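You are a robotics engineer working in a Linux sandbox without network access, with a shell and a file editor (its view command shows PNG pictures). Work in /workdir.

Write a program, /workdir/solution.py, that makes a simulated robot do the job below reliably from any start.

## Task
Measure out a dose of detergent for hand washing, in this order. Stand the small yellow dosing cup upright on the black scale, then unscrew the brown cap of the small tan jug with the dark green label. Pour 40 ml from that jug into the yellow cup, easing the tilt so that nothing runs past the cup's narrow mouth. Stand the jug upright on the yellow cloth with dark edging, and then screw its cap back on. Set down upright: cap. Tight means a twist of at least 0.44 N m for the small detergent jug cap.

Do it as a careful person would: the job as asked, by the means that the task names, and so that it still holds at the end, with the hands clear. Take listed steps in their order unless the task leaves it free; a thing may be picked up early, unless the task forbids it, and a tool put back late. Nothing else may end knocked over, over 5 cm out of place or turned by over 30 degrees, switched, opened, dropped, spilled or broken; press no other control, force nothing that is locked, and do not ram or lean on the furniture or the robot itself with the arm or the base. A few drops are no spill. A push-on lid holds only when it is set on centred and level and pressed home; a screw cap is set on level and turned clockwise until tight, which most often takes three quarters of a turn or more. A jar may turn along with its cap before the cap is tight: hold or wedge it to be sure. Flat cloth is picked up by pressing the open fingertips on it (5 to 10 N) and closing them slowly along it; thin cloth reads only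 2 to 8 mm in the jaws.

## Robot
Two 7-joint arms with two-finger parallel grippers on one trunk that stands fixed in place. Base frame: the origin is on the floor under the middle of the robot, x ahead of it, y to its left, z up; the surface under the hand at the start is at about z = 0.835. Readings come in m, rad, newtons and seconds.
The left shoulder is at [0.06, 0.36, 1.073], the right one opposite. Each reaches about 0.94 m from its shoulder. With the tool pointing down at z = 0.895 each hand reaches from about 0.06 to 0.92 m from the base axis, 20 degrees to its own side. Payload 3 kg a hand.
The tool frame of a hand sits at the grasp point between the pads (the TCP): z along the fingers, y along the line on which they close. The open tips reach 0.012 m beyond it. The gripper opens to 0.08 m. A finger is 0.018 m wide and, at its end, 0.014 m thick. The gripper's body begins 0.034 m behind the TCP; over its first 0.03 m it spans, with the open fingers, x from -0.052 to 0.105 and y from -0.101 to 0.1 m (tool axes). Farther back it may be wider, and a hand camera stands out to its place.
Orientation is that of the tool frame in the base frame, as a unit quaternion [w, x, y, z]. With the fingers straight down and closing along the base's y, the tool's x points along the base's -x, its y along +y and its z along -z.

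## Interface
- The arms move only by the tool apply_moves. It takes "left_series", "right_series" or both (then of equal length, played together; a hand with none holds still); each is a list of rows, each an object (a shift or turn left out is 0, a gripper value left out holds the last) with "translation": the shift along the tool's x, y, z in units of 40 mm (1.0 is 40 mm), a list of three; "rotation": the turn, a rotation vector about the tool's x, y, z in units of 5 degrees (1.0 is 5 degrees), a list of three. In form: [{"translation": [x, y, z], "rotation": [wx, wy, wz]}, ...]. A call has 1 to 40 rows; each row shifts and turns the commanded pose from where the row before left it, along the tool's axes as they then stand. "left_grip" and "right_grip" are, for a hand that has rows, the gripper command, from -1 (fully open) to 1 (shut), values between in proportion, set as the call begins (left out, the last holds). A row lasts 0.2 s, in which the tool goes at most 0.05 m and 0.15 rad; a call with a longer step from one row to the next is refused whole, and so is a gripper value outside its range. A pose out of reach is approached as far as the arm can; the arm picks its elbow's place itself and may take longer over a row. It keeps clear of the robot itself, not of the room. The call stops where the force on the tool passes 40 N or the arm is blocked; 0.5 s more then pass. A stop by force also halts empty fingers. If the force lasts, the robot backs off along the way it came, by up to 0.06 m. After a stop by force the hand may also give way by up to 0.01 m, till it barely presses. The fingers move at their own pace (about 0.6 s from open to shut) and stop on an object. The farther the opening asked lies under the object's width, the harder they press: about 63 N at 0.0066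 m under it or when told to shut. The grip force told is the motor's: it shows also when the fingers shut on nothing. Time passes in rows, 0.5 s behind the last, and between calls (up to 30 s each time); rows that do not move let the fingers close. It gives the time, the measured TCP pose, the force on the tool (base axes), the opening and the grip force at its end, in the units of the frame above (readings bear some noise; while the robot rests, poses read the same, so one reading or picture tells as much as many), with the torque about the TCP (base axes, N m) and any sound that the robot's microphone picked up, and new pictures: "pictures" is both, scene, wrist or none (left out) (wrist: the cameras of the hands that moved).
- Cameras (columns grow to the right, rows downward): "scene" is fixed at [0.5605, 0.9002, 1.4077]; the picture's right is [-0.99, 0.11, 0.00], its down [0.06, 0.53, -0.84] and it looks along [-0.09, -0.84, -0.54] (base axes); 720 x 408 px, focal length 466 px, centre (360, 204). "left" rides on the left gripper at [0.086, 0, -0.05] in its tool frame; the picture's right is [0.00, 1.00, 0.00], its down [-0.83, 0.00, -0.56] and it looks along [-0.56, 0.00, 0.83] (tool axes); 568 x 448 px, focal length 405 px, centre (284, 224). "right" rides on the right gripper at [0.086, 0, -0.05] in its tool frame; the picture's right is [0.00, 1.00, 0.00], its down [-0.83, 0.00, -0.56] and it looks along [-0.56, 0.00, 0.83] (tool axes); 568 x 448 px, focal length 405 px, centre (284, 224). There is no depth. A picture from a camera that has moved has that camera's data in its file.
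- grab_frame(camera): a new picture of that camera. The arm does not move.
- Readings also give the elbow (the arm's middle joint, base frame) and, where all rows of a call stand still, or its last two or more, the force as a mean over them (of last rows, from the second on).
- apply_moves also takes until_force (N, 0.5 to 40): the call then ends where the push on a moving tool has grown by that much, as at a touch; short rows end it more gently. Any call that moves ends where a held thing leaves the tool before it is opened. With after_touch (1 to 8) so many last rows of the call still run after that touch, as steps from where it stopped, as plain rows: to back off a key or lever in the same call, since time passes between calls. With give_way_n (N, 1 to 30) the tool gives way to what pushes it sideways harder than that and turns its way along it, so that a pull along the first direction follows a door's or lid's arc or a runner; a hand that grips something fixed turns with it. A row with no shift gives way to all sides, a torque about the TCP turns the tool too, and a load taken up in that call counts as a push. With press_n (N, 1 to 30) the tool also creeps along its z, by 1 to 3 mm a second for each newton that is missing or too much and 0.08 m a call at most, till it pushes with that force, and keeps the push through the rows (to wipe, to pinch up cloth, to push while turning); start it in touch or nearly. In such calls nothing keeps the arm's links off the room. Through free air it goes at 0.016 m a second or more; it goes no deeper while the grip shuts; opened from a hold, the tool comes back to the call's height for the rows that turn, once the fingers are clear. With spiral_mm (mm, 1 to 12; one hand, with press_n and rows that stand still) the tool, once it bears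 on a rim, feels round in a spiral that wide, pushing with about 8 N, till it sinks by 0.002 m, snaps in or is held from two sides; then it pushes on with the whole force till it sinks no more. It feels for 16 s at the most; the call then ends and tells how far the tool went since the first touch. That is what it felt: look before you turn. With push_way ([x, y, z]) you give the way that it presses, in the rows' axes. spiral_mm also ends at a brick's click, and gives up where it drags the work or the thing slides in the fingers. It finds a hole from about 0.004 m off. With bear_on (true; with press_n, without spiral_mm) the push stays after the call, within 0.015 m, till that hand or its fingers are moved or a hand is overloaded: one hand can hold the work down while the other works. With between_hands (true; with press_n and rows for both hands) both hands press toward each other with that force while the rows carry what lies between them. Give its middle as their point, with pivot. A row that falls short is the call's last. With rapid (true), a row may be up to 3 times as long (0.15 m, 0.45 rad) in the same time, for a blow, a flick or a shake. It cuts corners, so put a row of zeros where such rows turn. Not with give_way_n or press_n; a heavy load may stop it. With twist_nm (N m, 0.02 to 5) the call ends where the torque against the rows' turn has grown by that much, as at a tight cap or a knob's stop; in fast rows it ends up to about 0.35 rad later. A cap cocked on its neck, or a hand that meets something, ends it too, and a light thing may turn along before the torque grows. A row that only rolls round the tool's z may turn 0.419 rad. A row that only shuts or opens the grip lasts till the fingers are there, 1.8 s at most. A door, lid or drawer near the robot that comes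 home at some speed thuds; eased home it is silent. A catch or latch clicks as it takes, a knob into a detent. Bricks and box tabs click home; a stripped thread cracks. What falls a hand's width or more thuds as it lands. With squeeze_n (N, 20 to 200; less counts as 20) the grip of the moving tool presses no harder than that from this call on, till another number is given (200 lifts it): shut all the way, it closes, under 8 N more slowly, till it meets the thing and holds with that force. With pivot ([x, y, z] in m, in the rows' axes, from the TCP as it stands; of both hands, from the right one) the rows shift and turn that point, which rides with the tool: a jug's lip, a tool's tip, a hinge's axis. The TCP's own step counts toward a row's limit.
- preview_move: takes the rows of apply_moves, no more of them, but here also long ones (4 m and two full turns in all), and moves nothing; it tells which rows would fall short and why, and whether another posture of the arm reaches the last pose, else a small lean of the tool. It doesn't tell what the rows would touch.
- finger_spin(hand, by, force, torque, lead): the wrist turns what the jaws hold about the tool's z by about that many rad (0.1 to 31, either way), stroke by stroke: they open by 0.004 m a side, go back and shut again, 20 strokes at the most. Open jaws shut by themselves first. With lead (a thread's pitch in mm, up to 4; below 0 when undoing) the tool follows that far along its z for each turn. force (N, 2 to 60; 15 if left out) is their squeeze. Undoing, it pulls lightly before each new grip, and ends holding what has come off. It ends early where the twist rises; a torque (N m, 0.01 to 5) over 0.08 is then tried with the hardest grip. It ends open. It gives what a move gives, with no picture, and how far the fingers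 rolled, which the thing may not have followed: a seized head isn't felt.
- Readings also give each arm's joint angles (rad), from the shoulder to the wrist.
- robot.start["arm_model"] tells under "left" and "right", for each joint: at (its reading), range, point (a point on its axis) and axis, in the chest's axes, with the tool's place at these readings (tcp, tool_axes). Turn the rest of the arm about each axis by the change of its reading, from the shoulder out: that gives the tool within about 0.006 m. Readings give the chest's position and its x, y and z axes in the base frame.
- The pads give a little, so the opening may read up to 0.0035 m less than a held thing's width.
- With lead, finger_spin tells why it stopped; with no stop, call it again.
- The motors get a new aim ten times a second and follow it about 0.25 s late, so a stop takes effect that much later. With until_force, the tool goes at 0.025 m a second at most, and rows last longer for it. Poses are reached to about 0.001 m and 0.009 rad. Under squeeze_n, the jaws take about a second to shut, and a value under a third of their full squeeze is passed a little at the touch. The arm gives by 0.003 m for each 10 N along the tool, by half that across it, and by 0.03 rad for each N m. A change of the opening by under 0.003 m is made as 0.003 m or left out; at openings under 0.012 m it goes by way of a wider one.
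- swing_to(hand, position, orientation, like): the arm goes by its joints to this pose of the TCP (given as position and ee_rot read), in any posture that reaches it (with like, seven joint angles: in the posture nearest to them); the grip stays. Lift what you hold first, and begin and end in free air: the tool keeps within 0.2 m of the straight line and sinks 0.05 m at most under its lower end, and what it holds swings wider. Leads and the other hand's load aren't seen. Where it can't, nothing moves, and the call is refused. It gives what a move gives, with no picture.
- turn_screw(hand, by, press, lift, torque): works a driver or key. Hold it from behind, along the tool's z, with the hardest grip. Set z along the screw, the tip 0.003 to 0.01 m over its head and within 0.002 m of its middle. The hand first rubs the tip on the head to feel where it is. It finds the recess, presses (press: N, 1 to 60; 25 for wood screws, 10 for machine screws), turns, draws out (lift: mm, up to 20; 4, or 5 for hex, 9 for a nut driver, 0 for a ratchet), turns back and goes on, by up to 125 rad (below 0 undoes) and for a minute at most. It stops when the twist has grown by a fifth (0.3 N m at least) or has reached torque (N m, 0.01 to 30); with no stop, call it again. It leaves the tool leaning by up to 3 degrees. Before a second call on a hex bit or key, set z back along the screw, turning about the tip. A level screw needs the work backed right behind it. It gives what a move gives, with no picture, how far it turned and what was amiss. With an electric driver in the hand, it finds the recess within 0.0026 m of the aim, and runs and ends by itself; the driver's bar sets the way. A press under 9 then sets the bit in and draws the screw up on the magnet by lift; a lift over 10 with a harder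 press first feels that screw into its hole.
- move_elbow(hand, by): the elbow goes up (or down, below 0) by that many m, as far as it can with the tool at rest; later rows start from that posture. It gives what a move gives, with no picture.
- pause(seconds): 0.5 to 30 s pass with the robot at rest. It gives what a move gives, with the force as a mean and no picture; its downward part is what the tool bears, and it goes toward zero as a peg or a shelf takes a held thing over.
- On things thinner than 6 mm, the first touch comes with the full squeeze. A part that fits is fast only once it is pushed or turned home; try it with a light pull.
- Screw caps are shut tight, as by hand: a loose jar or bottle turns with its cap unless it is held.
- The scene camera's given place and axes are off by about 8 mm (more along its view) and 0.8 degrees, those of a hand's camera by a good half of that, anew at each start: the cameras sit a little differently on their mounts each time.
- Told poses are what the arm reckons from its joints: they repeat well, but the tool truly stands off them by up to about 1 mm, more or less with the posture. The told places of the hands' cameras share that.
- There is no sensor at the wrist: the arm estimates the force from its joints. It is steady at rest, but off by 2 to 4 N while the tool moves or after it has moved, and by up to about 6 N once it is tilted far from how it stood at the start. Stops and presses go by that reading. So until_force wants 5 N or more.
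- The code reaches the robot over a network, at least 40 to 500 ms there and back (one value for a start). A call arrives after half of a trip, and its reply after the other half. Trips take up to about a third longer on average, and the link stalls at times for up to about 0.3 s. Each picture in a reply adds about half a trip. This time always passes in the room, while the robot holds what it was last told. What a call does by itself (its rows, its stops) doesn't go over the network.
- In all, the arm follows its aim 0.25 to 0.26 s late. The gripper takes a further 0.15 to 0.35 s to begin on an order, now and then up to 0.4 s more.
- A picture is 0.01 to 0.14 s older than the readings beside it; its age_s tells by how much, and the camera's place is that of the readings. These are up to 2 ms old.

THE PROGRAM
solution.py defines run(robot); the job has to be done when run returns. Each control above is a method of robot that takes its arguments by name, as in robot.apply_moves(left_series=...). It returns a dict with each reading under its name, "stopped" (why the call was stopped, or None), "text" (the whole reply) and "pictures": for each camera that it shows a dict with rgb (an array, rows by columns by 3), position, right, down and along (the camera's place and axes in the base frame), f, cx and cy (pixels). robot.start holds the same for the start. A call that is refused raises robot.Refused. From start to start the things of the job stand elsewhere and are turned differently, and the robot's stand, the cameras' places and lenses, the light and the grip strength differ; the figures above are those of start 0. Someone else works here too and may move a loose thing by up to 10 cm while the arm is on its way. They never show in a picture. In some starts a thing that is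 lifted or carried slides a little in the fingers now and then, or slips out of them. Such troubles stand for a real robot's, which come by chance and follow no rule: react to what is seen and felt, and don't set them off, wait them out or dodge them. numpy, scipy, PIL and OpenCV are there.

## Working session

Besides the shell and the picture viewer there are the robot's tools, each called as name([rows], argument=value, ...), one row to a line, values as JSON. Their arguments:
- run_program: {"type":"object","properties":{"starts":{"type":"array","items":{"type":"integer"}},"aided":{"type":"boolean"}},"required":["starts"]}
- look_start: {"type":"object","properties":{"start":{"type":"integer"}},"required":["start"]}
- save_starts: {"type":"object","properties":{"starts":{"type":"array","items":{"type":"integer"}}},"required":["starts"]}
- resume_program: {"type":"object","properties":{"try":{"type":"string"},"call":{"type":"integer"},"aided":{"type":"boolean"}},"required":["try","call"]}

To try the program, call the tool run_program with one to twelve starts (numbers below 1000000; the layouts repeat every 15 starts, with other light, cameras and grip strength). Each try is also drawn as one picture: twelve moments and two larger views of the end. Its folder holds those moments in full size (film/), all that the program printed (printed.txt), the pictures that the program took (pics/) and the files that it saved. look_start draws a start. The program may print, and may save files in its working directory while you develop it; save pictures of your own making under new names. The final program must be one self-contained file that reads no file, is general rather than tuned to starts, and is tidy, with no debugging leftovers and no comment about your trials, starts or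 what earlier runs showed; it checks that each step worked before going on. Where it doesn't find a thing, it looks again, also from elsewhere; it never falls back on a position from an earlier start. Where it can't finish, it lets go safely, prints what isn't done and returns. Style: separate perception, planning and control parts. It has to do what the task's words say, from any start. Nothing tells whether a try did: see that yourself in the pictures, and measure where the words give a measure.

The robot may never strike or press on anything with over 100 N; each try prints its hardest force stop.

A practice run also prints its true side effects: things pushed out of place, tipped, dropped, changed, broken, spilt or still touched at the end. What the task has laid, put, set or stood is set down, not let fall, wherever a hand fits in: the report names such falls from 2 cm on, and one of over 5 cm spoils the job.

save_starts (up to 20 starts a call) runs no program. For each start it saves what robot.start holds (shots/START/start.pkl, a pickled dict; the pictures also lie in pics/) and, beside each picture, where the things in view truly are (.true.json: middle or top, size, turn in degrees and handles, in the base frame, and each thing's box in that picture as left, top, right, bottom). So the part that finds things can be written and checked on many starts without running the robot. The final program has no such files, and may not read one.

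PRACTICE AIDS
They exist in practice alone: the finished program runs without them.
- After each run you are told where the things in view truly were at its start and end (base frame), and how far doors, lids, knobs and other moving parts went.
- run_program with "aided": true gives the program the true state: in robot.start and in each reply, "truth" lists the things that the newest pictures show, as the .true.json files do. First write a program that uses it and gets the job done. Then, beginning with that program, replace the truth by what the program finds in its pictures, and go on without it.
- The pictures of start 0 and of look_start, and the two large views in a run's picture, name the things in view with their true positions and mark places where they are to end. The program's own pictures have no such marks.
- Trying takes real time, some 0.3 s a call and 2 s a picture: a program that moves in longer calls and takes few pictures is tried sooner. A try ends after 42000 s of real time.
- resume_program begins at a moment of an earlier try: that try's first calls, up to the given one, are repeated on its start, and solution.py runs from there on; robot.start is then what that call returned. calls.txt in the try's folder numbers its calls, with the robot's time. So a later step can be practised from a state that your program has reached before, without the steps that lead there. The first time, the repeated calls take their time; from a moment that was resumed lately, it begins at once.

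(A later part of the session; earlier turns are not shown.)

```bash
cd /workdir/dev; cat p3_find.py; grep -v '^ *["#.]' p4_read.py | head -170
```

```text
# ---------------------------------------------------------------------------- finding things

STANDS_ROUND = np.array([0.03, 0.03, 0, 0, 0, 0])  # how far a pose may be off: shifts, and turns in rad
STANDS_TURNED = np.array([0.03, 0.03, 0, 0, 0, 0.4])
STANDS_LEANING = np.array([0.03, 0.03, 0.002, 0.08, 0.08, 0.4])
HELD_BY_FLANKS = np.array([0.006, 0.002, 0.006, 0.015, 0.1, 0.03])


def outline_points(view, look, pose):
    """Points along a thing's visible outline, in its own frame, with their outward normals in the picture."""
    into_camera, covers = view.pose.inv() @ pose, []
    for colour, shape in look.items():
        covers.append(view.outlines(shape, pose))
        for index, part in enumerate(shape):
            pixels = view.pixels(into_camera(part))
            hull = cv2.convexHull(pixels.astype(np.float32), returnPoints=False)[:, 0]
            hull = np.r_[hull, hull[0]]
            sides = np.diff(pixels[hull], axis=0)
            lengths = np.maximum(np.linalg.norm(sides, axis=1), 1e-6)
            run = np.r_[0, np.cumsum(lengths)]
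            marks = np.arange(0, run[-1], max(5, run[-1] / 150))
            points = np.column_stack([np.interp(marks, run, part[hull, k]) for k in range(3)])
            normals = (sides[:, ::-1] * [1, -1] / lengths[:, None])[np.searchsorted(run, marks, "right") - 1]
            others = sum(covers[:-1], []) + covers[-1][:index] + covers[-1][index + 1:]
            hidden = (paint(others, view.rgb.shape[:2]) > 0) | ~view.uncovered()
            outside = view.pixels(into_camera(points)) + 2 * normals
            seen = cv2.remap((~hidden).astype(np.uint8), outside[None].astype(np.float32), None, cv2.INTER_NEAREST)[0] > 0
            if seen.any():
                yield colour, points[seen], normals[seen]


def nearest_edges(likeness, pixels, normals, reach):
    """Along each normal, how far off the colour ends, and whether it does end there."""
    steps = np.arange(-reach - 4, reach + 4) + 0.5
    lines = (pixels[:, None] + steps[:, None] * normals[:, None]).astype(np.float32)
    total = np.cumsum(np.pad(cv2.remap(likeness, lines, None, cv2.INTER_LINEAR), ((0, 0), (1, 0))), axis=1)
    fall = (2 * total[:, 4:-4] - total[:, :-8] - total[:, 8:]) / 4
    offsets = np.arange(-reach, reach + 1)
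    best = np.argmax(fall - 0.4 * np.abs(offsets) / reach, axis=1)
    peak = fall[np.arange(len(best)), best]
    weights = np.maximum(fall - 0.6 * peak[:, None], 0) * (np.abs(offsets - offsets[best, None]) <= 2) + 1e-9
    return weights @ offsets / weights.sum(1), peak > 1.15


def fit(views, look, pose, spread, pivot=(0, 0, 0), reaches=(20, 12, 6, 4)):
    """Move a thing till its outline lies on the edges of its colours. Gives the pose and the share that does."""
    free, pivot = spread > 0, Pose(pivot)

    def moved(x):
        change = np.zeros(6)
        change[free] = x * spread[free]
        return pose @ pivot @ Pose(change[:3], exp_rot(change[3:])) @ pivot.inv()

    def misses(x):
        now = moved(x)
        return np.concatenate([x] + [np.sum(view.project(now(points)) * normals, axis=1) - goals for view, points, normals, goals in edges])

    x = np.zeros(free.sum())
    for reach in reaches:
        edges, count = [], 0
        for view in views:
            found = []
            for colour, points, normals in outline_points(view, look, moved(x)):
                pixels = view.project(moved(x)(points))
                offsets, sharp = nearest_edges(view.likeness(colour), pixels, normals, reach)
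                found.append((points[sharp], normals[sharp], (np.sum(pixels * normals, axis=1) + offsets)[sharp]))
                count += len(points)
            if found:
                edges.append((view, *map(np.concatenate, zip(*found))))
        if sum(len(edge[1]) for edge in edges) < 12:
            return pose, 0.0
        x = least_squares(misses, x, loss="cauchy", f_scale=reach / 3, max_nfev=12).x
    return moved(x), np.sum(np.abs(misses(x)[len(x):]) < 3) / max(count, 30)


def confirm(views, look, pose, spread, least=0.5):
    """The pose of a thing made exact, or None if it isn't about there."""
    seen, share = fit(views, look, pose, spread)
    return seen if share >= least and seen.gap(pose)[0] < 0.015 else None


def on_scale(pose, scale):
    return bool(np.all(np.abs(scale.inv()(pose.p)[:2] - [SCALE_MIDDLE, 0]) < SCALE_HALF))


def probe_score(views, look, places, yaws, within=1.0):
    """For each place and yaw, how well points inside the thing fall on its colours."""
    score = np.zeros((len(places), len(yaws)))
    for colour, shape in look.items():
        probes = np.vstack([part.mean(0) + share * (part - part.mean(0))[::step] for part in shape
                            for share, step in ((0.85, 1 + len(part) // 12), (0.45, 1 + len(part) // 7))])
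        probes = probes[np.hypot(probes[:, 0], probes[:, 1]) < within]
        for view in views if len(probes) else []:
            likeness = view.likeness(colour)
            for k, yaw in enumerate(yaws):
                score[:, k] += view.sample(likeness, places[:, None] + probes @ turn(UP, yaw).T).mean(1)
    return score


def find(views, look, z, spread, around, radius, least=0.5):
    """Pose of an upright thing that stands at the level z within a square about a place, or None."""
    steps = np.arange(-radius, radius + 1e-6, 0.006)
    places = np.array([[around[0] + a, around[1] + b, z] for a in steps for b in steps])
    score = probe_score(views, look, places, [0], within=0.024)[:, 0]
    yaws, starts = np.arange(0, 360, 10) if spread[5] else [0], []
    while len(starts) < 6 and score.max() > 0:
        distance = np.linalg.norm(places - places[score.argmax()], axis=1)
        near = places[distance < 0.02]
        turned = probe_score(views, look, near, yaws)
        for _ in range(2 if spread[5] else 1):
            i, k = np.unravel_index(turned.argmax(), turned.shape)
            starts.append((turned[i, k], standing(near[i], z, yaws[k])))
            turned[:, np.abs(wrap(np.array(yaws) - yaws[k])) < 45] = -np.inf
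        score[distance < 0.03] = 0
    starts = sorted(starts, key=lambda start: -start[0])[:3]
    fits = [fit(views, look, pose, spread) for value, pose in starts if value > 0.5 * starts[0][0]]
    pose, share = max(fits, key=lambda result: result[1], default=(None, 0))
    return pose if share >= least else None


def find_cloth(views, around, radius):
    """Middle and lie of the cloth's yellow face and the points that it covers, or None."""
    step, z = 0.003, COUNTER_Z + 0.01
    steps = np.arange(-radius, radius, step)
    grid = np.stack(np.meshgrid(around[0] + steps, around[1] + steps, [z], indexing="ij"), -1)[:, :, 0]
    yellow = np.max([view.sample(view.likeness("cloth"), grid) for view in views], axis=0) > 0.3
    black = np.max([view.sample(view.likeness("black"), grid) for view in views], axis=0) > 0
    count, labels = cv2.connectedComponents(cv2.morphologyEx(yellow.astype(np.uint8), cv2.MORPH_OPEN, np.ones((3, 3))))
    faces = sorted((labels == k for k in range(1, count)), key=np.sum, reverse=True)
    for face in faces:
        edging = (cv2.dilate(face.astype(np.uint8), np.ones((5, 5))) > 0) & ~face
        if face.sum() * step**2 > 0.005 and black[edging].mean() > 0.35:
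            points = grid[face]
            long_way = np.linalg.eigh(np.cov(points[:, :2].T))[1][:, 1]
            return standing(points.mean(0), z, np.degrees(np.arctan2(long_way[1], long_way[0]))), points
    return None



TYPE = """
|                            ..           .                                           ..                                             |
|  :#####+      :+##:     .+#####+.   .+#####+.      .:##+.  .:#######+:   .+####+   +#########:  .+#####+.   .+#####+               |
| .+##+###:   .+####:    .+##++###+   +##++###+      :###+.  .:##:::++:.   +##+###+  .:+++:+###: .:##+:+##+. .:##++###:              |
| :#:   +#+. .+#++##:    :##+  .+#+...##+   +#+..    +###+.  .:#:         :#+.  :#+.        :#+. :+#:   :##: :+#:   +#+.             |
|.+#:   :##:  :. .##.    .::.   :#+.. :.    :#+..  .:+###+.  .++.         +#:              .++.  :##:   :##: :##:   .##:   .+##+::++.|
|.+#:   .##:     .##.          .+#+ .      .:#+    :+::+#+.  .+#:  ..    .+#.             .+#+   .+#:   :#+. :##:   .##:  :+########.|
|.++:   .##:     .##.          :##:       .:#+.    :+. :#+.  .+######+.  .+#:::#+:        :#+.    .+#+:+++.  :##:   .##+  +##.  :###.|
| +#:   .##+     :##.         :##+.     .+##+    .++:  :#+.  .+##+####+. .########:      .++:      :#####:   .+#+. .:##+ .##+    +##.|
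|.+#:   .##+     :##.        :##+       .:###+   .+:   :#+    .:.   :##: .##+.  +##.    .:#+.     .+++:+##:   :########: .##+    +##.|
|.+#:   .##:     .##.      .+##:.          .+#+  :#:   :#+.         .+#+ .##:    ##:    .+#:     :+#:   :##:   :+#+++#+: .##:    :##.|
|.+#:   .##:     .##.      :##:     .       .+#::+##+++####:.       .+#+ .##:    +#:    .#+:     +##:   .##+        .++: .##+    :##.|
| +#:   .#+.     .##.     +#+.      .:++.   .+#::+#########+:.::    .##:  +#:    +#:    :#+.     +##.   .##+        .#+: .##+    +##.|
| :#+.  :#:.     .+#:    .+##:      ..##+. .:#+..     .+#+.  :##+   :##:  :##   :##.   .+#:      +##:   :##+ .+#+  .+#:   +##.  .+##.|
|  +######.  .+++#####+: :#########:. +#######+        :#+.  .+#######:.  .###++##+    :+#:      .+##+++##+. .:#######.   :#########.|
|  .+###+:   .+########+ :#########:   :#####:         +#+.    :#####:      +####+     :##:        +#####+.    :####+.     :###+:+##.|
|                                                                 .           ..                     ...                         :##.|
|                                                                                                                         ...    +#+ |
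|                                                                                                                        .+##+..:##: |
|                                                                                                                         .+######+  |
|                                                                                                                            .::.    |
INK = " .:+#"
DOTS_PER_MM = 2
ADVANCE_MM, SPACE_MM = 11.7, 5.9


def lettering(number):
    sheet = np.array([[INK.index(c) for c in line.strip("|")] for line in TYPE.split("\n")[1:-1]], np.float32)
    glyphs = [int(digit) for digit in str(number)] + [10]
    lefts = np.arange(len(glyphs)) * ADVANCE_MM + (np.array(glyphs) == 10) * SPACE_MM
    lefts += 25 - (lefts[-1] + 12) / 2
    size = (50 * DOTS_PER_MM, len(sheet) * DOTS_PER_MM)
    return sum(cv2.warpAffine(sheet[:, 12 * k:12 * k + 12], DOTS_PER_MM * np.array([[1, 0, left + 0.25], [0, 1, 0.25]]), size)
               for k, left in zip(glyphs, lefts))


def display_ink(view, scale):
    half = np.round(DISPLAY_HALF * 1000 * DOTS_PER_MM).astype(int)
    slack, rim = 8 * DOTS_PER_MM, 2 * DOTS_PER_MM
    up, across = (np.arange(n + slack - 0.5, -n - slack, -1) / 1000 / DOTS_PER_MM for n in half)
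    grid = np.stack(np.meshgrid(up, across, [SCALE_HEIGHT], indexing="ij"), -1)[:, :, 0]
    picture = view.sample(view.rgb[..., 1].astype(np.float32), scale(grid))
    blank = np.pad(np.ones(2 * half, np.float32), rim)
    column, row = cv2.minMaxLoc(cv2.matchTemplate(np.sqrt(picture), blank, cv2.TM_CCOEFF_NORMED))[3]
    face = picture[row + rim + 3:row + rim + 2 * half[0] - 3, column + 2 * rim:column + 2 * half[1]]
    ground = cv2.GaussianBlur(cv2.morphologyEx(cv2.GaussianBlur(face, (0, 0), 1), cv2.MORPH_CLOSE, np.ones((15, 15))), (0, 0), 2)
    return np.pad(np.clip(1 - face / np.maximum(ground, 1), 0, 1), ((rim, rim), (0, 0)))


class DisplayReader:
    def __init__(self):
        self.samples = [(number, cv2.GaussianBlur(lettering(number), (0, 0), blur * DOTS_PER_MM))
                        for number in range(100) for blur in (0.2, 0.6, 1.0)]

    def read(self, view, scale):
        if not view.shows(scale(DISPLAY[0])).all():
            return None
        ink = display_ink(view, scale)
        score, number = max((cv2.matchTemplate(ink, sample, cv2.TM_CCOEFF_NORMED).max(), number) for number, sample in self.samples)
        self.score = score
        return number if score > 0.85 else None
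```

```bash
cd /workdir/dev; cat p5_plan.py; cat hook.py build.sh
```

```text
# ============================================================================ planning

SHOULDERS = {"left": np.array([0.06, 0.36]), "right": np.array([0.06, -0.36])}
PARKED = {"left": Pose([0.42, 0.58, 1.2], tool_axes(0)), "right": Pose([0.42, -0.2, 1.22], tool_axes(0))}
TRAVEL_Z = COUNTER_Z + 0.28  # the fingers pass over the jug at this height
AZIMUTH_LIMIT = 135  # how far the left wrist turns a downward tool either way

# Pictures that cover the counter in front of the arms: point looked at, azimuth, dip, distance.
OVERVIEW = {
    "right": [((0.55, 0.05, 0.88), -35, 98, 0.42), ((0.57, 0.12, 0.93), 10, 105, 0.42),
              ((0.55, 0.18, 0.90), 40, 85, 0.46), ((0.53, 0.32, 0.84), 65, 100, 0.42)],
    "left": [((0.53, 0.36, 0.84), 45, 90, 0.43), ((0.53, 0.42, 0.84), 0, 100, 0.44), ((0.53, 0.32, 0.84), -35, 88, 0.48),
             ((0.56, 0.16, 0.93), -60, 100, 0.42), ((0.56, 0.18, 0.93), -5, 105, 0.42)],
}
WORKSPACE = (0.55, 0.28), 0.38

# Where the tool grips, above a thing's foot.
CUP_GRIP_Z, CAP_GRIP_Z, NECK_GRIP_Z = 0.043, 0.032, 0.17
SIDE_GRIP = Pose([-0.0175, 0, 0.103], tool_axes(0, 20))  # on the jug's flanks, from the side without the handle

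# The jug's yaw while it is opened, while it pours and on the cloth; the pour's heading from the handle's.
OPENING_YAW, POURING_YAW, RESTING_YAW, POUR_HEADING = -85, -110, -70, 55
POUR_POINT = 0.013 * heading(POUR_HEADING) + 0.157 * UP  # where the stream leaves the jug


def solid(shape, step=0.007):
    """Points that fill a shape."""
    grids = [block(part.min(0), part.max(0), step) for part in shape]
    return np.vstack([*shape, *(grid[Delaunay(part).find_simplex(grid) >= 0] for part, grid in zip(shape, grids))])


HAND_POINTS = np.vstack([
    block([-0.032, -0.103, -0.105], [0.032, 0.103, -0.034]), block([-0.052, -0.022, -0.09], [0, 0.022, -0.034]),
    block([0.06, -0.02, -0.085], [0.11, 0.02, -0.034]), block([-0.05, -0.05, -0.26], [0.05, 0.05, -0.105], 0.02),
])
OPEN_FINGER_POINTS = np.vstack([block([-0.009, 0.04 * side, -0.034], [0.009, 0.058 * side, 0.012]) for side in (-1, 1)])
JUG_POINTS, CUP_POINTS = solid(JUG), solid(CUP)
SHUT_JUG_POINTS = np.vstack([JUG_POINTS, solid(CAP) + CAP_SEAT * UP])


def camera_at(target, azimuth, dip, distance):
    """Tool pose from which the hand's camera looks at a point."""
    camera = Pose(R=tool_axes(azimuth, dip)) @ CAMERA_ON_TOOL
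    return Pose(np.asarray(target) - distance * camera.R[:, 2] - camera.p, tool_axes(azimuth, dip))


def looks_around(side, place):
    """Tool poses for pictures of one place from three sides."""
    middle = {"left": -20, "right": 25}[side]
    return [camera_at([place[0], place[1], COUNTER_Z + 0.09], middle + offset, 98, 0.38) for offset in (35, -35, 0)]


class Room:
    """The free room for the hands: the front of the counter, up to a hand's width behind the scale."""

    def __init__(self, scale):
        self.into_scale = scale.inv()

    def crowding(self, tool, obstacles=None):
        """A cost that grows as the open hand nears the back of the counter or the obstacles."""
        points = tool(np.vstack([HAND_POINTS, OPEN_FINGER_POINTS]))
        room = SCALE_MIDDLE + SCALE_HALF[0] + 0.135 - self.into_scale(points)[:, 0].max()
        if obstacles is not None:
            room = min(room, obstacles.query(points, distance_upper_bound=0.05)[0].min())
        return 3 * (max(0, 0.035 - room) / 0.02) ** 2


def axes_for_cup(cup, jug, room):
    """How to turn the hand so that it comes down on the cup beside the jug."""
    obstacles = cKDTree(jug(SHUT_JUG_POINTS))

    def cost(choice):
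        tool = Pose(cup.p + CUP_GRIP_Z * UP, tool_axes(*choice))
        return max(room.crowding(tool.raised(z), obstacles) for z in (0, 0.05, 0.1)) + abs(choice[0] + 15) / 200 + (90 - choice[1]) / 40

    return tool_axes(*min(product(range(-120, 121, 15), (90, 78, 66)), key=cost))


def plan_jug_turn(jug, goal, room):
    """Azimuth at which to take the jug from above, and the turn that the wrist can then give it."""
    def reachable(azimuth, wanted):
        return np.clip(azimuth + wanted, -AZIMUTH_LIMIT, AZIMUTH_LIMIT) - azimuth

    def cost(choice):
        azimuth, wanted = choice
        crowding = room.crowding(Pose(jug.p + (CAP_SEAT + CAP_GRIP_Z) * UP, tool_axes(azimuth)))
        return crowding + abs(wanted - reachable(azimuth, wanted)) / 15 + (abs(wanted) + max(abs(azimuth + 20), abs(azimuth + wanted + 20))) / 200

    short = wrap(goal.yaw - jug.yaw)
    azimuth, wanted = min(product(range(-120, 121, 10), (short, short - np.copysign(360, short))), key=cost)
    return azimuth, reachable(azimuth, wanted)


def opening_place(scale, cloth_points):
    """Where the jug is to stand for opening: in both hands' reach, between the scale and the cloth."""
    cloth = cKDTree(cloth_points[:, :2])

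    def cost(offset):
        place = scale([SCALE_MIDDLE - 0.05 + offset[0], offset[1] - 0.25, 0])
        return np.hypot(*offset) + 5 * max(0, 0.11 - cloth.query(place[:2])[0])

    dx, dy = min(product(np.arange(-0.01, 0.051, 0.01), np.arange(-0.05, 0.041, 0.01)), key=cost)
    return standing(scale([SCALE_MIDDLE - 0.05 + dx, dy - 0.25, 0]), COUNTER_Z, OPENING_YAW)


def resting_place(cloth):
    """The jug with the middle of its footprint on the middle of the cloth."""
    middle = cloth.p + [0.005, -0.014, 0]
    return standing(middle - JUG_MIDDLE * heading(RESTING_YAW), COUNTER_Z + 0.01, RESTING_YAW)


def side_approach(jug):
    """Tool poses from above the jug's bare side down to the grip on its flanks."""
    jug = standing(jug.p, jug.p[2], jug.yaw)
    high = jug @ Pose(SIDE_GRIP.p + [-0.09, 0, 0.17], tool_axes(0, 65))
    return high, (jug @ SIDE_GRIP @ Pose([0, 0, -0.07])).raised(0.01), jug @ SIDE_GRIP


def pouring_tool(tilt, cup, scale, jug_in_hand):
    """Tool pose at which the jug, tilted this far, pours into the cup's middle from as low as it safely can."""
    R = turn(np.cross(UP, heading(POURING_YAW + POUR_HEADING)), tilt) @ turn(UP, POURING_YAW)
    jug = Pose(cup.p - R @ POUR_POINT, R)
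    tool = jug @ jug_in_hand.inv()
    points = np.vstack([jug(JUG_POINTS), tool(HAND_POINTS)])
    off_cup = np.linalg.norm(points[:, :2] - cup.p[:2], axis=1) - CUP_RADIUS - 0.01
    off_scale = np.max(np.abs(scale.inv()(points)[:, :2] - [SCALE_MIDDLE, 0]) - SCALE_HALF, axis=1) - 0.01
    floor = np.max([np.full(len(points), COUNTER_Z), cup.p[2] + CUP_HEIGHT - np.maximum(off_cup, 0) * 2,
                    COUNTER_Z + SCALE_HEIGHT - np.maximum(off_scale, 0) * 2], axis=0)
    return tool.raised(np.max(floor + 0.012 - points[:, 2]))


def watching_poses(scale):
    """Tool poses from which the right camera sees display, cup and neck at once; the closest come first."""
    target = scale([0.05, 0.02, 0.075])
    return [camera_at(target, *choice) for choice in ((55, 68, 0.26), (70, 70, 0.29), (45, 60, 0.3), (80, 70, 0.34))]


def over_neck(jug, height, azimuth):
    """Tool pose on the jug's axis that holds the cap this far above its seat."""
    lean = exp_rot(np.cross(UP, jug.R[:, 2]))
    return Pose(jug((CAP_SEAT + CAP_GRIP_Z + height) * UP), lean @ tool_axes(azimuth))


def rows_between(start, goal, pace, roll_near):
    """Rows for apply_moves along a straight line, and their roll in rad, which is the one nearest to roll_near."""
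    relative = start.R.T @ goal.R
    axis = np.cross(UP, relative[:, 2])
    swing = axis / max(np.linalg.norm(axis), 1e-9) * np.arctan2(np.linalg.norm(axis), relative[2, 2])
    roll = np.radians(Pose(R=exp_rot(-swing) @ relative).yaw)
    roll += 2 * np.pi * np.round((roll_near - roll) / (2 * np.pi))
    step, angle, eased = pace
    count = max(np.linalg.norm(goal.p - start.p) / step, np.degrees(np.hypot(np.linalg.norm(swing), roll)) / angle, 1)
    shares = np.linspace(0, 1, int(np.ceil(count * (1.5 if eased else 1))) + 1)
    if eased:
        shares = shares**2 * (3 - 2 * shares)
    poses = [Pose(start.p + s * (goal.p - start.p), start.R @ exp_rot(s * swing) @ exp_rot(s * roll * UP)) for s in shares]
    steps = [a.inv() @ b for a, b in zip(poses, poses[1:])]
    return [{"translation": (s.p / 0.04).tolist(), "rotation": (np.degrees(log_rot(s.R)) / 5).tolist()} for s in steps], roll


class Dosing:
    """Chooses the jug's next tilt from the weights read so far."""

    FIRST_TILT, LAST_TILT, EASE_BACK = 55.0, 100.0, 5.0

    def __init__(self, wanted):
        self.wanted, self.tilt, self.poured, self.gain = wanted, self.FIRST_TILT, 0, 0.0

    def note(self, poured):
        self.gain, self.poured = 0.5 * self.gain + 0.5 * max(poured - self.poured, 0), max(poured, self.poured)

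    @property
    def enough(self):
        """Whether what is on its way will make up the dose."""
        return self.poured + 2 * self.gain >= self.wanted - 0.5

    def next_tilt(self):
        good_gain = np.clip((self.wanted - self.poured) / 8, 0.6, 2.5)
        if self.poured == 0:
            self.tilt += 0.8
        elif self.gain < 0.6 * good_gain:
            self.tilt += 0.25
        elif self.gain > 2 * good_gain:
            self.tilt -= 0.5
        return self.tilt


# ---- dev hook
import pickle as _pk, traceback as _tb
_LOG=dict(views=[],events=[],calls=[]); _T={}; _SUBST=@SUBST@
def _note(r):
    if isinstance(r.get('truth'),list):
        return {t['name']:t for t in r['truth'] if t['name'] in('dosing cap','small detergent jug','small detergent jug cap','powder scale','microfibre cloth')}
    return {}
class _Rob:
    def __init__(s,r): s._r=r; s.start=r.start; s.Refused=r.Refused; s.n=0
    def __getattr__(s,name):
        def f(**k):
            r=getattr(s._r,name)(**k); s.n+=1
            s.truth=_note(r); _T.update(s.truth)
            _LOG['calls'].append((s.n,name,{a:(len(b) if a.endswith('series') else b) for a,b in k.items()},{a:b for a,b in r.items() if a not in('pictures','truth','text')}))
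            odd={a:b for a,b in r.items() if 'sound' in a or 'hear' in a}
            if odd or (r.get('stopped') and 'until_force' not in k): print('  call',s.n,name,r.get('t'),r.get('stopped'),odd)
            return r
        return f
_look=Arm.look
def _lookh(self):
    v=_look(self); v.id=len(_LOG['views']); v.truth=self.robot.truth
    _LOG['views'].append(dict(side=self.side,gap=v.gap,truth=v.truth,call=self.robot.n,step=[f.name for f in _tb.extract_stack() if f.name not in('<module>','<listcomp>','_lookh','run')][-4:],readings={a:b for a,b in self.readings.items() if a not in('pictures','truth','text')},covered=v.covered))
    return v
Arm.look=_lookh
def _name(look): return [n for n in('CUP_LOOK','CAP_LOOK','OPEN_JUG_LOOK','SHUT_JUG_LOOK','SCALE_LOOK') if globals()[n] is look][0]
def _true(name,views):
    T={}
    for v in views: T.update(v.truth)
    t=T.get({'CUP_LOOK':'dosing cap','CAP_LOOK':'small detergent jug cap','SCALE_LOOK':'powder scale'}.get(name,'small detergent jug'))
    if t is None: return None,0
    if 'JUG' in name: return standing(np.array(t['centre'])-0.018*heading(t['yaw']),t['foot_top_z'][0],t['yaw']),t['tilt']
    if 'SCALE' in name: return standing(t['centre'],COUNTER_Z,t['yaw']+90)@Pose([-0.085,0,0]),0
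    return standing(t['centre'],t['foot_top_z'][0]),t['tilt']
def _wrap(fn,kind):
    def g(views,look,*a,**k):
        r=fn(views,look,*a,**k); name=_name(look); t,tilt=_true(name,views)
        _LOG['events'].append((kind,name,[v.id for v in views],[(x.p,x.R) if isinstance(x,Pose) else x for x in a],r and (r.p,r.R)))
        if t is None:
            if _T: print(' ',kind,name,[v.id for v in views][-1],'no truth',r and r.p.round(3))
            return r
        mid=0.088*UP*('JUG' in name)
        e=None if r is None else (r(mid)-t(mid))*1e3; ey=0 if r is None or name[:3] in('CUP','CAP') else wrap(r.yaw-t.yaw)
        bad=r is None or np.hypot(*e[:2])>5 or abs(ey)>10
        if bad or np.hypot(*e[:2])>2.5 or abs(ey)>4 or tilt: print(' ','BAD' if bad else '',kind,name,'v',[v.id for v in views][-1],None if r is None else (e.round(1).tolist(),round(float(ey),1),'lean',round(float(r.lean),1)),'true',t.p.round(3),round(t.yaw),tilt)
        if bad and _SUBST and tilt<6:
            if kind=='confirm' and np.linalg.norm((t.p-a[0].p)[:2])>0.02: return None
            if kind=='find' and abs(t.p[2]-a[0])>0.008: return None
            return t
        return r
    return g
find=_wrap(find,'find'); confirm=_wrap(confirm,'confirm')
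_cal=Camera.calibrate
def _calh(self,views):
    r=_cal(self,views); _LOG.setdefault('cams',{})[_LOG['views'][views[0].id]['side']]=(self.mount.p,self.mount.R,self.white); return r
Camera.calibrate=_calh
_run=run
def run(robot):
    try: _run(_Rob(robot))
    finally: _pk.dump(_LOG,open('log.pkl','wb'))
#!/bin/bash
# build.sh [subst|log|final]
cd /workdir; cat dev/p[0-9]_*.py > solution.py
case $1 in subst) sed 's/@SUBST@/True/' dev/hook.py >> solution.py;; log) sed 's/@SUBST@/False/' dev/hook.py >> solution.py;; esac
python3 -c "import solution" && wc -l solution.py
```

```bash
cd /workdir/dev; cat p6_ctl.py
```

```text
# ============================================================================ control

# Paces: metres and degrees a row at the most, and whether to ease in and out.
FREE, NEAR, CARRY, BRIMFUL, TOUCH = (0.045, 8, False), (0.02, 6, False), (0.03, 8, True), (0.025, 4, True), (0.004, 1, False)
WRIST_MIDDLE = -0.785  # rad, the middle of the last joint's range

DOSE_ML, GRAMS_PER_ML = 40, 1.02
CAP_TWIST = 0.6  # N m, a safe way past tight


class Trouble(Exception):
    """A step didn't work out; it may be tried again."""


class Arm:
    def __init__(self, robot, side, readings):
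        self.robot, self.side, self.readings = robot, side, readings
        self.camera = Camera()
        self.holds, self.held_width = None, None

    def reading(self, name):
        return self.readings[f"{self.side}_{name}"]

    @property
    def pose(self):
        return Pose(self.reading("position"), Rotation.from_quat(np.roll(self.reading("ee_rot"), -1)).as_matrix())

    @property
    def gap(self):
        return self.reading("finger_gap")

    def command(self, control, **arguments):
        try:
            reply = getattr(self.robot, control)(**arguments)
        except self.robot.Refused as refusal:
            raise Trouble(f"the robot refused {control}: {refusal}")
        self.readings.update(reply)
        return reply

    def rows_through(self, poses, pace, start=None):
        rows, here, wrist = [], start or self.pose, self.reading("joint angles")[6]
        for pose in poses:
            a, b = (np.degrees(np.arctan2(*(p.p[:2] - SHOULDERS[self.side])[::-1])) for p in (here, pose))
            wrist -= np.radians(wrap(b - a)) * pose.R[2, 2]
            more, roll = rows_between(here, pose, pace, WRIST_MIDDLE - wrist if pose.R[2, 2] < -0.8 else 0)
            rows, here, wrist = rows + more, pose, wrist + roll
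        return rows

    def play(self, rows, **options):
        """Play rows; gives why they were stopped, or None."""
        for first in range(0, len(rows), 40):
            stopped = self.command("apply_moves", **{f"{self.side}_series": rows[first:first + 40]}, **options)["stopped"]
            self.check_hold()
            if stopped:
                return stopped
        return None

    def check_hold(self):
        if self.holds and self.gap < self.held_width - 0.008:
            lost, self.holds = self.holds, None
            raise Trouble(f"the {lost} slipped out of the {self.side} hand")

    def move(self, *poses, pace=FREE, within=0.004):
        """Go through the poses in straight lines and make sure of the last."""
        for _ in range(3):
            stopped = self.play(self.rows_through(poses, pace))
            distance, angle = self.pose.gap(poses[-1])
            if distance < within and angle < 2:
                return
            if stopped or distance > 0.02 or angle > 10:
                break
            poses, pace = poses[-1:], NEAR
        if distance > 0.006 or angle > 3:
            raise Trouble(f"the {self.side} hand stopped {1000 * distance:.0f} mm and {angle:.0f} degrees short ({stopped})")

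    def travel(self, goal, pace=FREE):
        """Go to a pose by way of the free room over the things."""
        here = self.pose
        up = [here.at_height(TRAVEL_Z)] if here.p[2] < TRAVEL_Z - 0.01 else []
        over = [goal.at_height(TRAVEL_Z)] if goal.p[2] < TRAVEL_Z - 0.01 else []
        self.move(*up, *over, goal, pace=pace)

    def can_reach(self, pose):
        reply = self.robot.preview_move(**{f"{self.side}_series": self.rows_through([pose], (0.15, 25, False))})
        return not reply.get(f"{self.side} hand would fall short")

    def park(self):
        if self.pose.gap(PARKED[self.side])[0] > 0.01:
            self.travel(PARKED[self.side])

    def look(self):
        return View(self.robot.grab_frame(camera=self.side)["pictures"][self.side], self.camera, self.gap)

    def look_from(self, pose):
        self.travel(pose)
        return self.look()

    def reach_in(self, grasp):
        """The last stretch to a grip, which has to be free."""
        for _ in range(2):
            self.play(self.rows_through([grasp], TOUCH), until_force=8)
            if self.pose.gap(grasp)[0] < 0.004:
                return
        raise Trouble(f"the {self.side} hand met something on its way to a grip")

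    def grip(self, name, width, squeeze):
        self.play([{}], **{f"{self.side}_grip": 1}, squeeze_n=squeeze)
        if abs(self.gap - width) > 0.006:
            raise Trouble(f"the {self.side} jaws shut to {1000 * self.gap:.0f} mm, which isn't the {name}")
        self.holds, self.held_width = name, self.gap

    def release(self):
        self.holds = None
        self.play([{}], **{f"{self.side}_grip": -1})

    def lower(self, onto, force=6):
        """Go on toward a pose, and a little past it, till what is held bears on something."""
        way = onto.p - self.pose.p
        past = onto.shifted(0.012 * way / np.linalg.norm(way))
        for _ in range(4):
            before = self.pose
            if not self.play(self.rows_through([past], TOUCH), until_force=force):
                break
            if np.linalg.norm(self.pose.p - past.p) < 0.016 or self.pose.gap(before)[0] < 0.003:
                return
        raise Trouble(f"the {self.holds} found nothing to stand on")

    def spin(self, by, torque, lead):
        self.holds = None
        return self.command("finger_spin", hand=self.side, by=by, force=60, torque=torque, lead=lead)


class Job:
    def __init__(self, robot):
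        self.readings = dict(robot.start)
        self.left, self.right = Arm(robot, "left", self.readings), Arm(robot, "right", self.readings)
        self.reader = DisplayReader()
        self.scale = self.cup = self.jug = self.cap = self.cloth = self.cloth_points = self.room = None
        self.jug_is_open = False
        self.jug_in_hand = self.empty_weight = self.dosing = self.tilt = None

    # ------------------------------------------------------------------------ looking

    def overview(self, arm):
        self.other(arm).park()
        return [arm.look_from(camera_at(*spot)) for spot in OVERVIEW[arm.side]]

    def other(self, arm):
        return self.right if arm is self.left else self.left

    def survey(self):
        views = []
        for arm in (self.right, self.left):
            own = self.overview(arm)
            if not arm.camera.calibrate(own):
                raise Trouble(f"the {arm.side} camera's pictures have too little in common")
            views += own
        self.scale = self.required("scale", find(views, SCALE_LOOK, COUNTER_Z, STANDS_TURNED, *WORKSPACE))
        self.jug = self.required("jug", find(views, SHUT_JUG_LOOK, COUNTER_Z, STANDS_TURNED, *WORKSPACE))
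        self.cup = self.required("cup", find(views, CUP_LOOK, COUNTER_Z, STANDS_ROUND, *WORKSPACE))
        self.cloth, self.cloth_points = self.required("cloth", find_cloth(views, *WORKSPACE))
        self.room = Room(self.scale)

    @staticmethod
    def required(name, found):
        if found is None:
            raise Trouble(f"the {name} wasn't found")
        return found

    def seek(self, arm, name, look, spread, last):
        """Look for a thing that isn't where it was last seen: first about there, then everywhere."""
        print(f"Looking for the {name} again.")
        views = [arm.look_from(pose) for pose in looks_around(arm.side, last.p)]
        found = self.find_standing(views, look, spread, last.p, 0.17)
        if found is None and not self.other(arm).holds:
            found = self.find_standing(self.overview(arm), look, spread, *WORKSPACE)
        return self.required(name, found)

    def find_standing(self, views, look, spread, around, radius):
        """A thing on the counter or on the scale, whichever agrees with where it is seen."""
        for z in (COUNTER_Z, COUNTER_Z + SCALE_HEIGHT):
            pose = find(views, look, z, spread, around, radius)
            if pose is not None and on_scale(pose, self.scale) == (z > COUNTER_Z):
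                return pose
        return None

    def close_in(self, arm, name, look, spread, pose, hovers):
        """Go through the hover poses for a thing, looking from each, till it is seen to stay where it is."""
        for _ in range(3):
            for k in range(len(hovers(pose))):
                if k == 0:
                    arm.travel(hovers(pose)[0])
                else:
                    arm.move(hovers(pose)[k], pace=NEAR)
                seen = confirm([arm.look()], look, pose, spread)
                if seen is None:
                    break
                pose = seen
            else:
                return pose
            pose = self.seek(arm, name, look, spread, pose)
        raise Trouble(f"the {name} couldn't be made out from near by")

    # ------------------------------------------------------------------------ the steps

    def cup_onto_scale(self):
        left = self.left

        def hovers(cup):
            axes = axes_for_cup(cup, self.jug, self.room)
            return [Pose(cup.p + z * UP, axes) for z in (0.15, 0.085)]

        self.cup = self.close_in(left, "cup", CUP_LOOK, STANDS_ROUND, self.cup, hovers)
        grasp = Pose(self.cup.p + CUP_GRIP_Z * UP, left.pose.R)
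        left.move(grasp.raised(0.033), pace=NEAR, within=0.002)
        left.reach_in(grasp)
        left.grip("cup", 2 * CUP_RADIUS, squeeze=20)
        pan = self.scale(PAN_AT)
        down = Pose(pan + CUP_GRIP_Z * UP, grasp.R)
        left.move(grasp.at_height(down.p[2] + 0.018), down.raised(0.018), pace=CARRY)
        left.lower(down, force=5)
        left.release()
        self.cup = Pose(pan)
        left.move(down.raised(0.06), pace=NEAR)
        view = left.look_from(camera_at(self.scale([0.07, 0, 0.03]), -15, 100, 0.32))
        self.scale = self.required("scale", confirm([view], SCALE_LOOK, self.scale, STANDS_TURNED))
        self.cup = self.required("cup on the scale", confirm([view], CUP_LOOK, self.cup, STANDS_ROUND))
        self.empty_weight = self.reader.read(view, self.scale)

    @property
    def jug_look(self):
        return OPEN_JUG_LOOK if self.jug_is_open else SHUT_JUG_LOOK

    def bring_jug_to(self, goal):
        """Carry and turn the jug by its top, in as many goes as the wrist needs."""
        left, grip_z = self.left, NECK_GRIP_Z if self.jug_is_open else CAP_SEAT + CAP_GRIP_Z

        def hovers(jug):
            azimuth = plan_jug_turn(jug, goal, self.room)[0]
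            return [Pose(jug.p + (grip_z + z) * UP, tool_axes(azimuth)) for z in (0.1, 0.036)]

        for _ in range(3):
            if np.linalg.norm(self.jug.p - goal.p) < 0.02 and abs(wrap(self.jug.yaw - goal.yaw)) < 12:
                return
            self.jug = self.close_in(left, "jug", self.jug_look, STANDS_TURNED, self.jug, hovers)
            grasp = Pose(self.jug.p + grip_z * UP, left.pose.R)
            swing = plan_jug_turn(self.jug, goal, self.room)[1]
            left.move(grasp.raised(0.028), pace=NEAR, within=0.002)
            left.reach_in(grasp)
            left.grip("jug's top", CROWN_WIDTH, squeeze=200)
            across = Pose(goal.p + grip_z * UP, grasp.R)
            down = Pose(across.p, turn(UP, swing) @ grasp.R)
            in_hand = left.pose.inv() @ self.jug
            try:
                left.move(grasp.raised(0.036), across.raised(0.036), down.raised(0.02), pace=CARRY)
                left.lower(down, force=7)
            finally:
                carried = left.pose @ in_hand
                self.jug = standing(carried.p, COUNTER_Z, carried.yaw)
            left.release()
            left.move(down.raised(0.04), pace=NEAR)
        raise Trouble("the jug couldn't be turned into place")

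    def take_jug(self, spread):
        """Grip the standing jug by its flanks."""
        left = self.left
        self.jug = self.close_in(left, "jug", self.jug_look, spread, self.jug, lambda jug: side_approach(jug)[:1])
        _, before, grasp = side_approach(self.jug)
        left.move(before, pace=NEAR, within=0.002)
        left.move(grasp @ Pose([0, 0, -0.04]), pace=NEAR)
        left.reach_in(grasp)
        left.grip("jug", JUG_WIDTH, squeeze=200)

    def leave_jug(self):
        """Open the left hand and draw it back the way it came."""
        high, before, _ = side_approach(self.left.pose @ SIDE_GRIP.inv())
        self.left.release()
        self.left.move(before, high, pace=NEAR)

    def unscrew(self):
        right = self.right
        if self.left.holds != "jug":
            right.park()
            self.bring_jug_to(opening_place(self.scale, self.cloth_points))
            self.take_jug(STANDS_TURNED)
        views = [right.look_from(over_neck(self.jug, 0.11, 60)), right.look_from(over_neck(self.jug, 0.085, 25))]
        self.jug = self.required("held jug", confirm(views, SHUT_JUG_LOOK, self.jug, STANDS_LEANING))
        right.move(over_neck(self.jug, 0.028, 25), pace=NEAR, within=0.002)
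        right.reach_in(over_neck(self.jug, 0, 25))
        right.grip("cap", CROWN_WIDTH, squeeze=200)
        for _ in range(3):
            if "come off" in str(right.spin(by=-9, torque=1.5, lead=-3)["stopped"]):
                break
        else:
            raise Trouble("the cap didn't come off")
        right.holds, self.jug_is_open = "cap", True
        right.play(right.rows_through([right.pose.raised(0.025)], TOUCH), until_force=12)
        right.move(over_neck(self.jug, 0.06, 25), pace=NEAR)
        view = right.look()
        view.cover(CAP, right.pose @ Pose(CAP_GRIP_Z * UP, tool_axes(0)))
        self.jug = self.required("open jug", confirm([view], OPEN_JUG_LOOK, self.jug, STANDS_LEANING))

    def tilt_to(self, tilt, pace=BRIMFUL):
        """Tilt the jug about its pouring point."""
        count = int(np.ceil(abs(tilt - self.tilt) / 3)) or 1
        poses = [pouring_tool(t, self.cup, self.scale, self.jug_in_hand) for t in np.linspace(self.tilt, tilt, count + 1)[1:]]
        stopped = self.left.play(self.left.rows_through(poses, (pace[0], 3.1, False), start=self.aim))
        self.tilt, self.aim = tilt, poses[-1]
        if stopped or self.left.pose.gap(self.aim)[0] > 0.008:
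            raise Trouble(f"the jug didn't follow its tilt ({stopped})")

    def watch(self):
        """Put the right camera where it reads the scale."""
        for pose in watching_poses(self.scale):
            if self.right.can_reach(pose):
                view = self.right.look_from(pose)
                if self.reader.read(view, self.scale) is not None:
                    return view
        raise Trouble("the display can't be read")

    def follow_jug(self, view):
        """Note how the jug sits in the left hand now."""
        pose, share = fit([view], OPEN_JUG_LOOK, self.left.pose @ self.jug_in_hand, HELD_BY_FLANKS, SIDE_GRIP.p)
        print("in hand", np.round((self.left.pose.inv() @ pose).p - self.jug_in_hand.p, 4), np.round(np.degrees(log_rot(self.jug_in_hand.R.T @ (self.left.pose.inv() @ pose).R)), 1), round(share, 2))

    def weigh(self):
        self.view = self.right.look()
        return self.reader.read(self.view, self.scale)

    def pour(self):
        left, right = self.left, self.right
        place = self.jug
        right.move(right.pose.shifted([0, -0.15, 0.01]), pace=CARRY)
        self.jug_in_hand = left.pose.inv() @ self.jug
        self.tilt, self.aim = 0, pouring_tool(0, self.cup, self.scale, self.jug_in_hand)
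        left.move(left.pose.at_height(self.aim.p[2]), self.aim, pace=BRIMFUL)

        self.cap = standing(place.p + [0, -0.02, 0], COUNTER_Z)
        down = Pose(self.cap.p + CAP_GRIP_Z * UP, tool_axes(25))
        right.move(down.at_height(right.pose.p[2]), down.raised(0.02), pace=CARRY)
        right.lower(down, force=5)
        right.release()
        right.move(down.raised(0.06), pace=NEAR)
        self.cap = self.required("cap", confirm([right.look()], CAP_LOOK, self.cap, STANDS_ROUND))

        self.tilt_to(40)
        view = self.watch()
        self.follow_jug(view)
        self.cup = self.required("cup on the scale", confirm([view], CUP_LOOK, self.cup, STANDS_ROUND))
        self.empty_weight = self.reader.read(view, self.scale)
        dosing = Dosing(DOSE_ML * GRAMS_PER_ML)
        for _ in range(4):
            while not dosing.enough and dosing.tilt < dosing.LAST_TILT:
                self.tilt_to(dosing.next_tilt())
                grams = self.weigh()
                print("pour", self.readings["t"], round(self.tilt, 2), round((left.pose @ self.jug_in_hand).lean, 2), grams, round(float(self.reader.score), 2))
                if grams is None:
                    break
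                dosing.note(grams - self.empty_weight)
            self.tilt_to(self.tilt - dosing.EASE_BACK)
            for _ in range(3):
                grams = self.weigh()
                print("back", self.readings["t"], round(self.tilt, 2), grams)
                left.command("pause", seconds=1)
            self.follow_jug(self.view)
            dosing.note(grams - self.empty_weight)
            dosing.gain, dosing.tilt = 0, dosing.tilt - 0.75
            if dosing.poured >= dosing.wanted - 1.5:
                break
        self.tilt_to(40)
        print("final", self.weigh(), self.empty_weight)
        right.move(right.pose.shifted([-0.02, -0.12, 0.08]))
        self.tilt_to(0)

    def take_cap(self):
        right = self.right
        self.cap = self.close_in(right, "cap", CAP_LOOK, STANDS_ROUND, self.cap, lambda cap: [Pose(cap.p + z * UP, tool_axes(25)) for z in (0.14, 0.068)])
        grasp = Pose(self.cap.p + CAP_GRIP_Z * UP, tool_axes(25))
        right.move(grasp.raised(0.028), pace=NEAR, within=0.002)
        right.reach_in(grasp)
        right.grip("cap", CROWN_WIDTH, squeeze=200)

    def look_past_cap(self):
        view = self.right.look()
        view.cover(CAP, self.right.pose @ Pose(CAP_GRIP_Z * UP, tool_axes(0)))
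        return view

    def jug_onto_cloth(self):
        left, right = self.left, self.right
        self.take_cap()
        right.travel(camera_at(self.cloth.p + 0.07 * heading(20), 20, 95, 0.42), pace=CARRY)
        down = resting_place(self.cloth) @ self.jug_in_hand.inv()
        short = down.shifted([-0.03, 0.15, 0])
        left.move(short.at_height(left.pose.p[2]), short.raised(0.03), pace=BRIMFUL)
        self.cloth, self.cloth_points = self.required("cloth", find_cloth([self.look_past_cap()], self.cloth.p, 0.2))
        down = resting_place(self.cloth) @ self.jug_in_hand.inv()
        left.move(down.raised(0.03), pace=BRIMFUL)
        left.lower(down, force=7)
        self.jug = left.pose @ self.jug_in_hand
        left.release()
        left.command("pause", seconds=1)
        self.jug = self.required("jug on the cloth", confirm([self.look_past_cap()], OPEN_JUG_LOOK, self.jug, STANDS_LEANING))

    def screw_cap_on(self):
        left, right = self.left, self.right
        left.grip("jug", JUG_WIDTH, squeeze=200)
        views = []
        for height, azimuth in ((0.1, 55), (0.065, 5)):
            right.move(over_neck(self.jug, height, azimuth), pace=CARRY)
            views.append(self.look_past_cap())
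        self.jug = self.required("held jug", confirm(views, OPEN_JUG_LOOK, self.jug, STANDS_LEANING))
        right.move(over_neck(self.jug, 0.03, 5), pace=NEAR, within=0.002)
        right.lower(over_neck(self.jug, 0.004, 5))
        print("cap at", (self.jug.inv() @ right.pose).p - (CAP_SEAT + CAP_GRIP_Z) * UP)
        right.play([{}] * 3, press_n=8)
        reply = right.spin(by=12, torque=CAP_TWIST, lead=3)
        print("spin", reply["stopped"], reply.get("fingers rolled"), (self.jug.inv() @ right.pose).p - (CAP_SEAT + CAP_GRIP_Z) * UP)
        right.release()
        right.move(right.pose.raised(0.04), over_neck(self.jug, 0.06, 5), pace=NEAR)
        right.look()
        self.leave_jug()
        right.look_from(camera_at(self.jug(0.12 * UP), 10, 70, 0.34))

    def finish(self):
        self.right.park()
        self.left.park()


def run(robot):
    job = Job(robot)
    for step in (job.survey, job.cup_onto_scale, job.unscrew, job.pour, job.jug_onto_cloth, job.screw_cap_on, job.finish):
        try:
            step()
            print("done", step.__name__, job.readings["t"])
        except Trouble as trouble:
            print("TROUBLE", step.__name__, trouble, job.readings["t"], job.readings.get("text", "").split("truth")[0][:900])
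            job.left.look(), job.right.look()
            return
```

```bash
cd /workdir; dev/build.sh subst
```

```text
1213 solution.py
```

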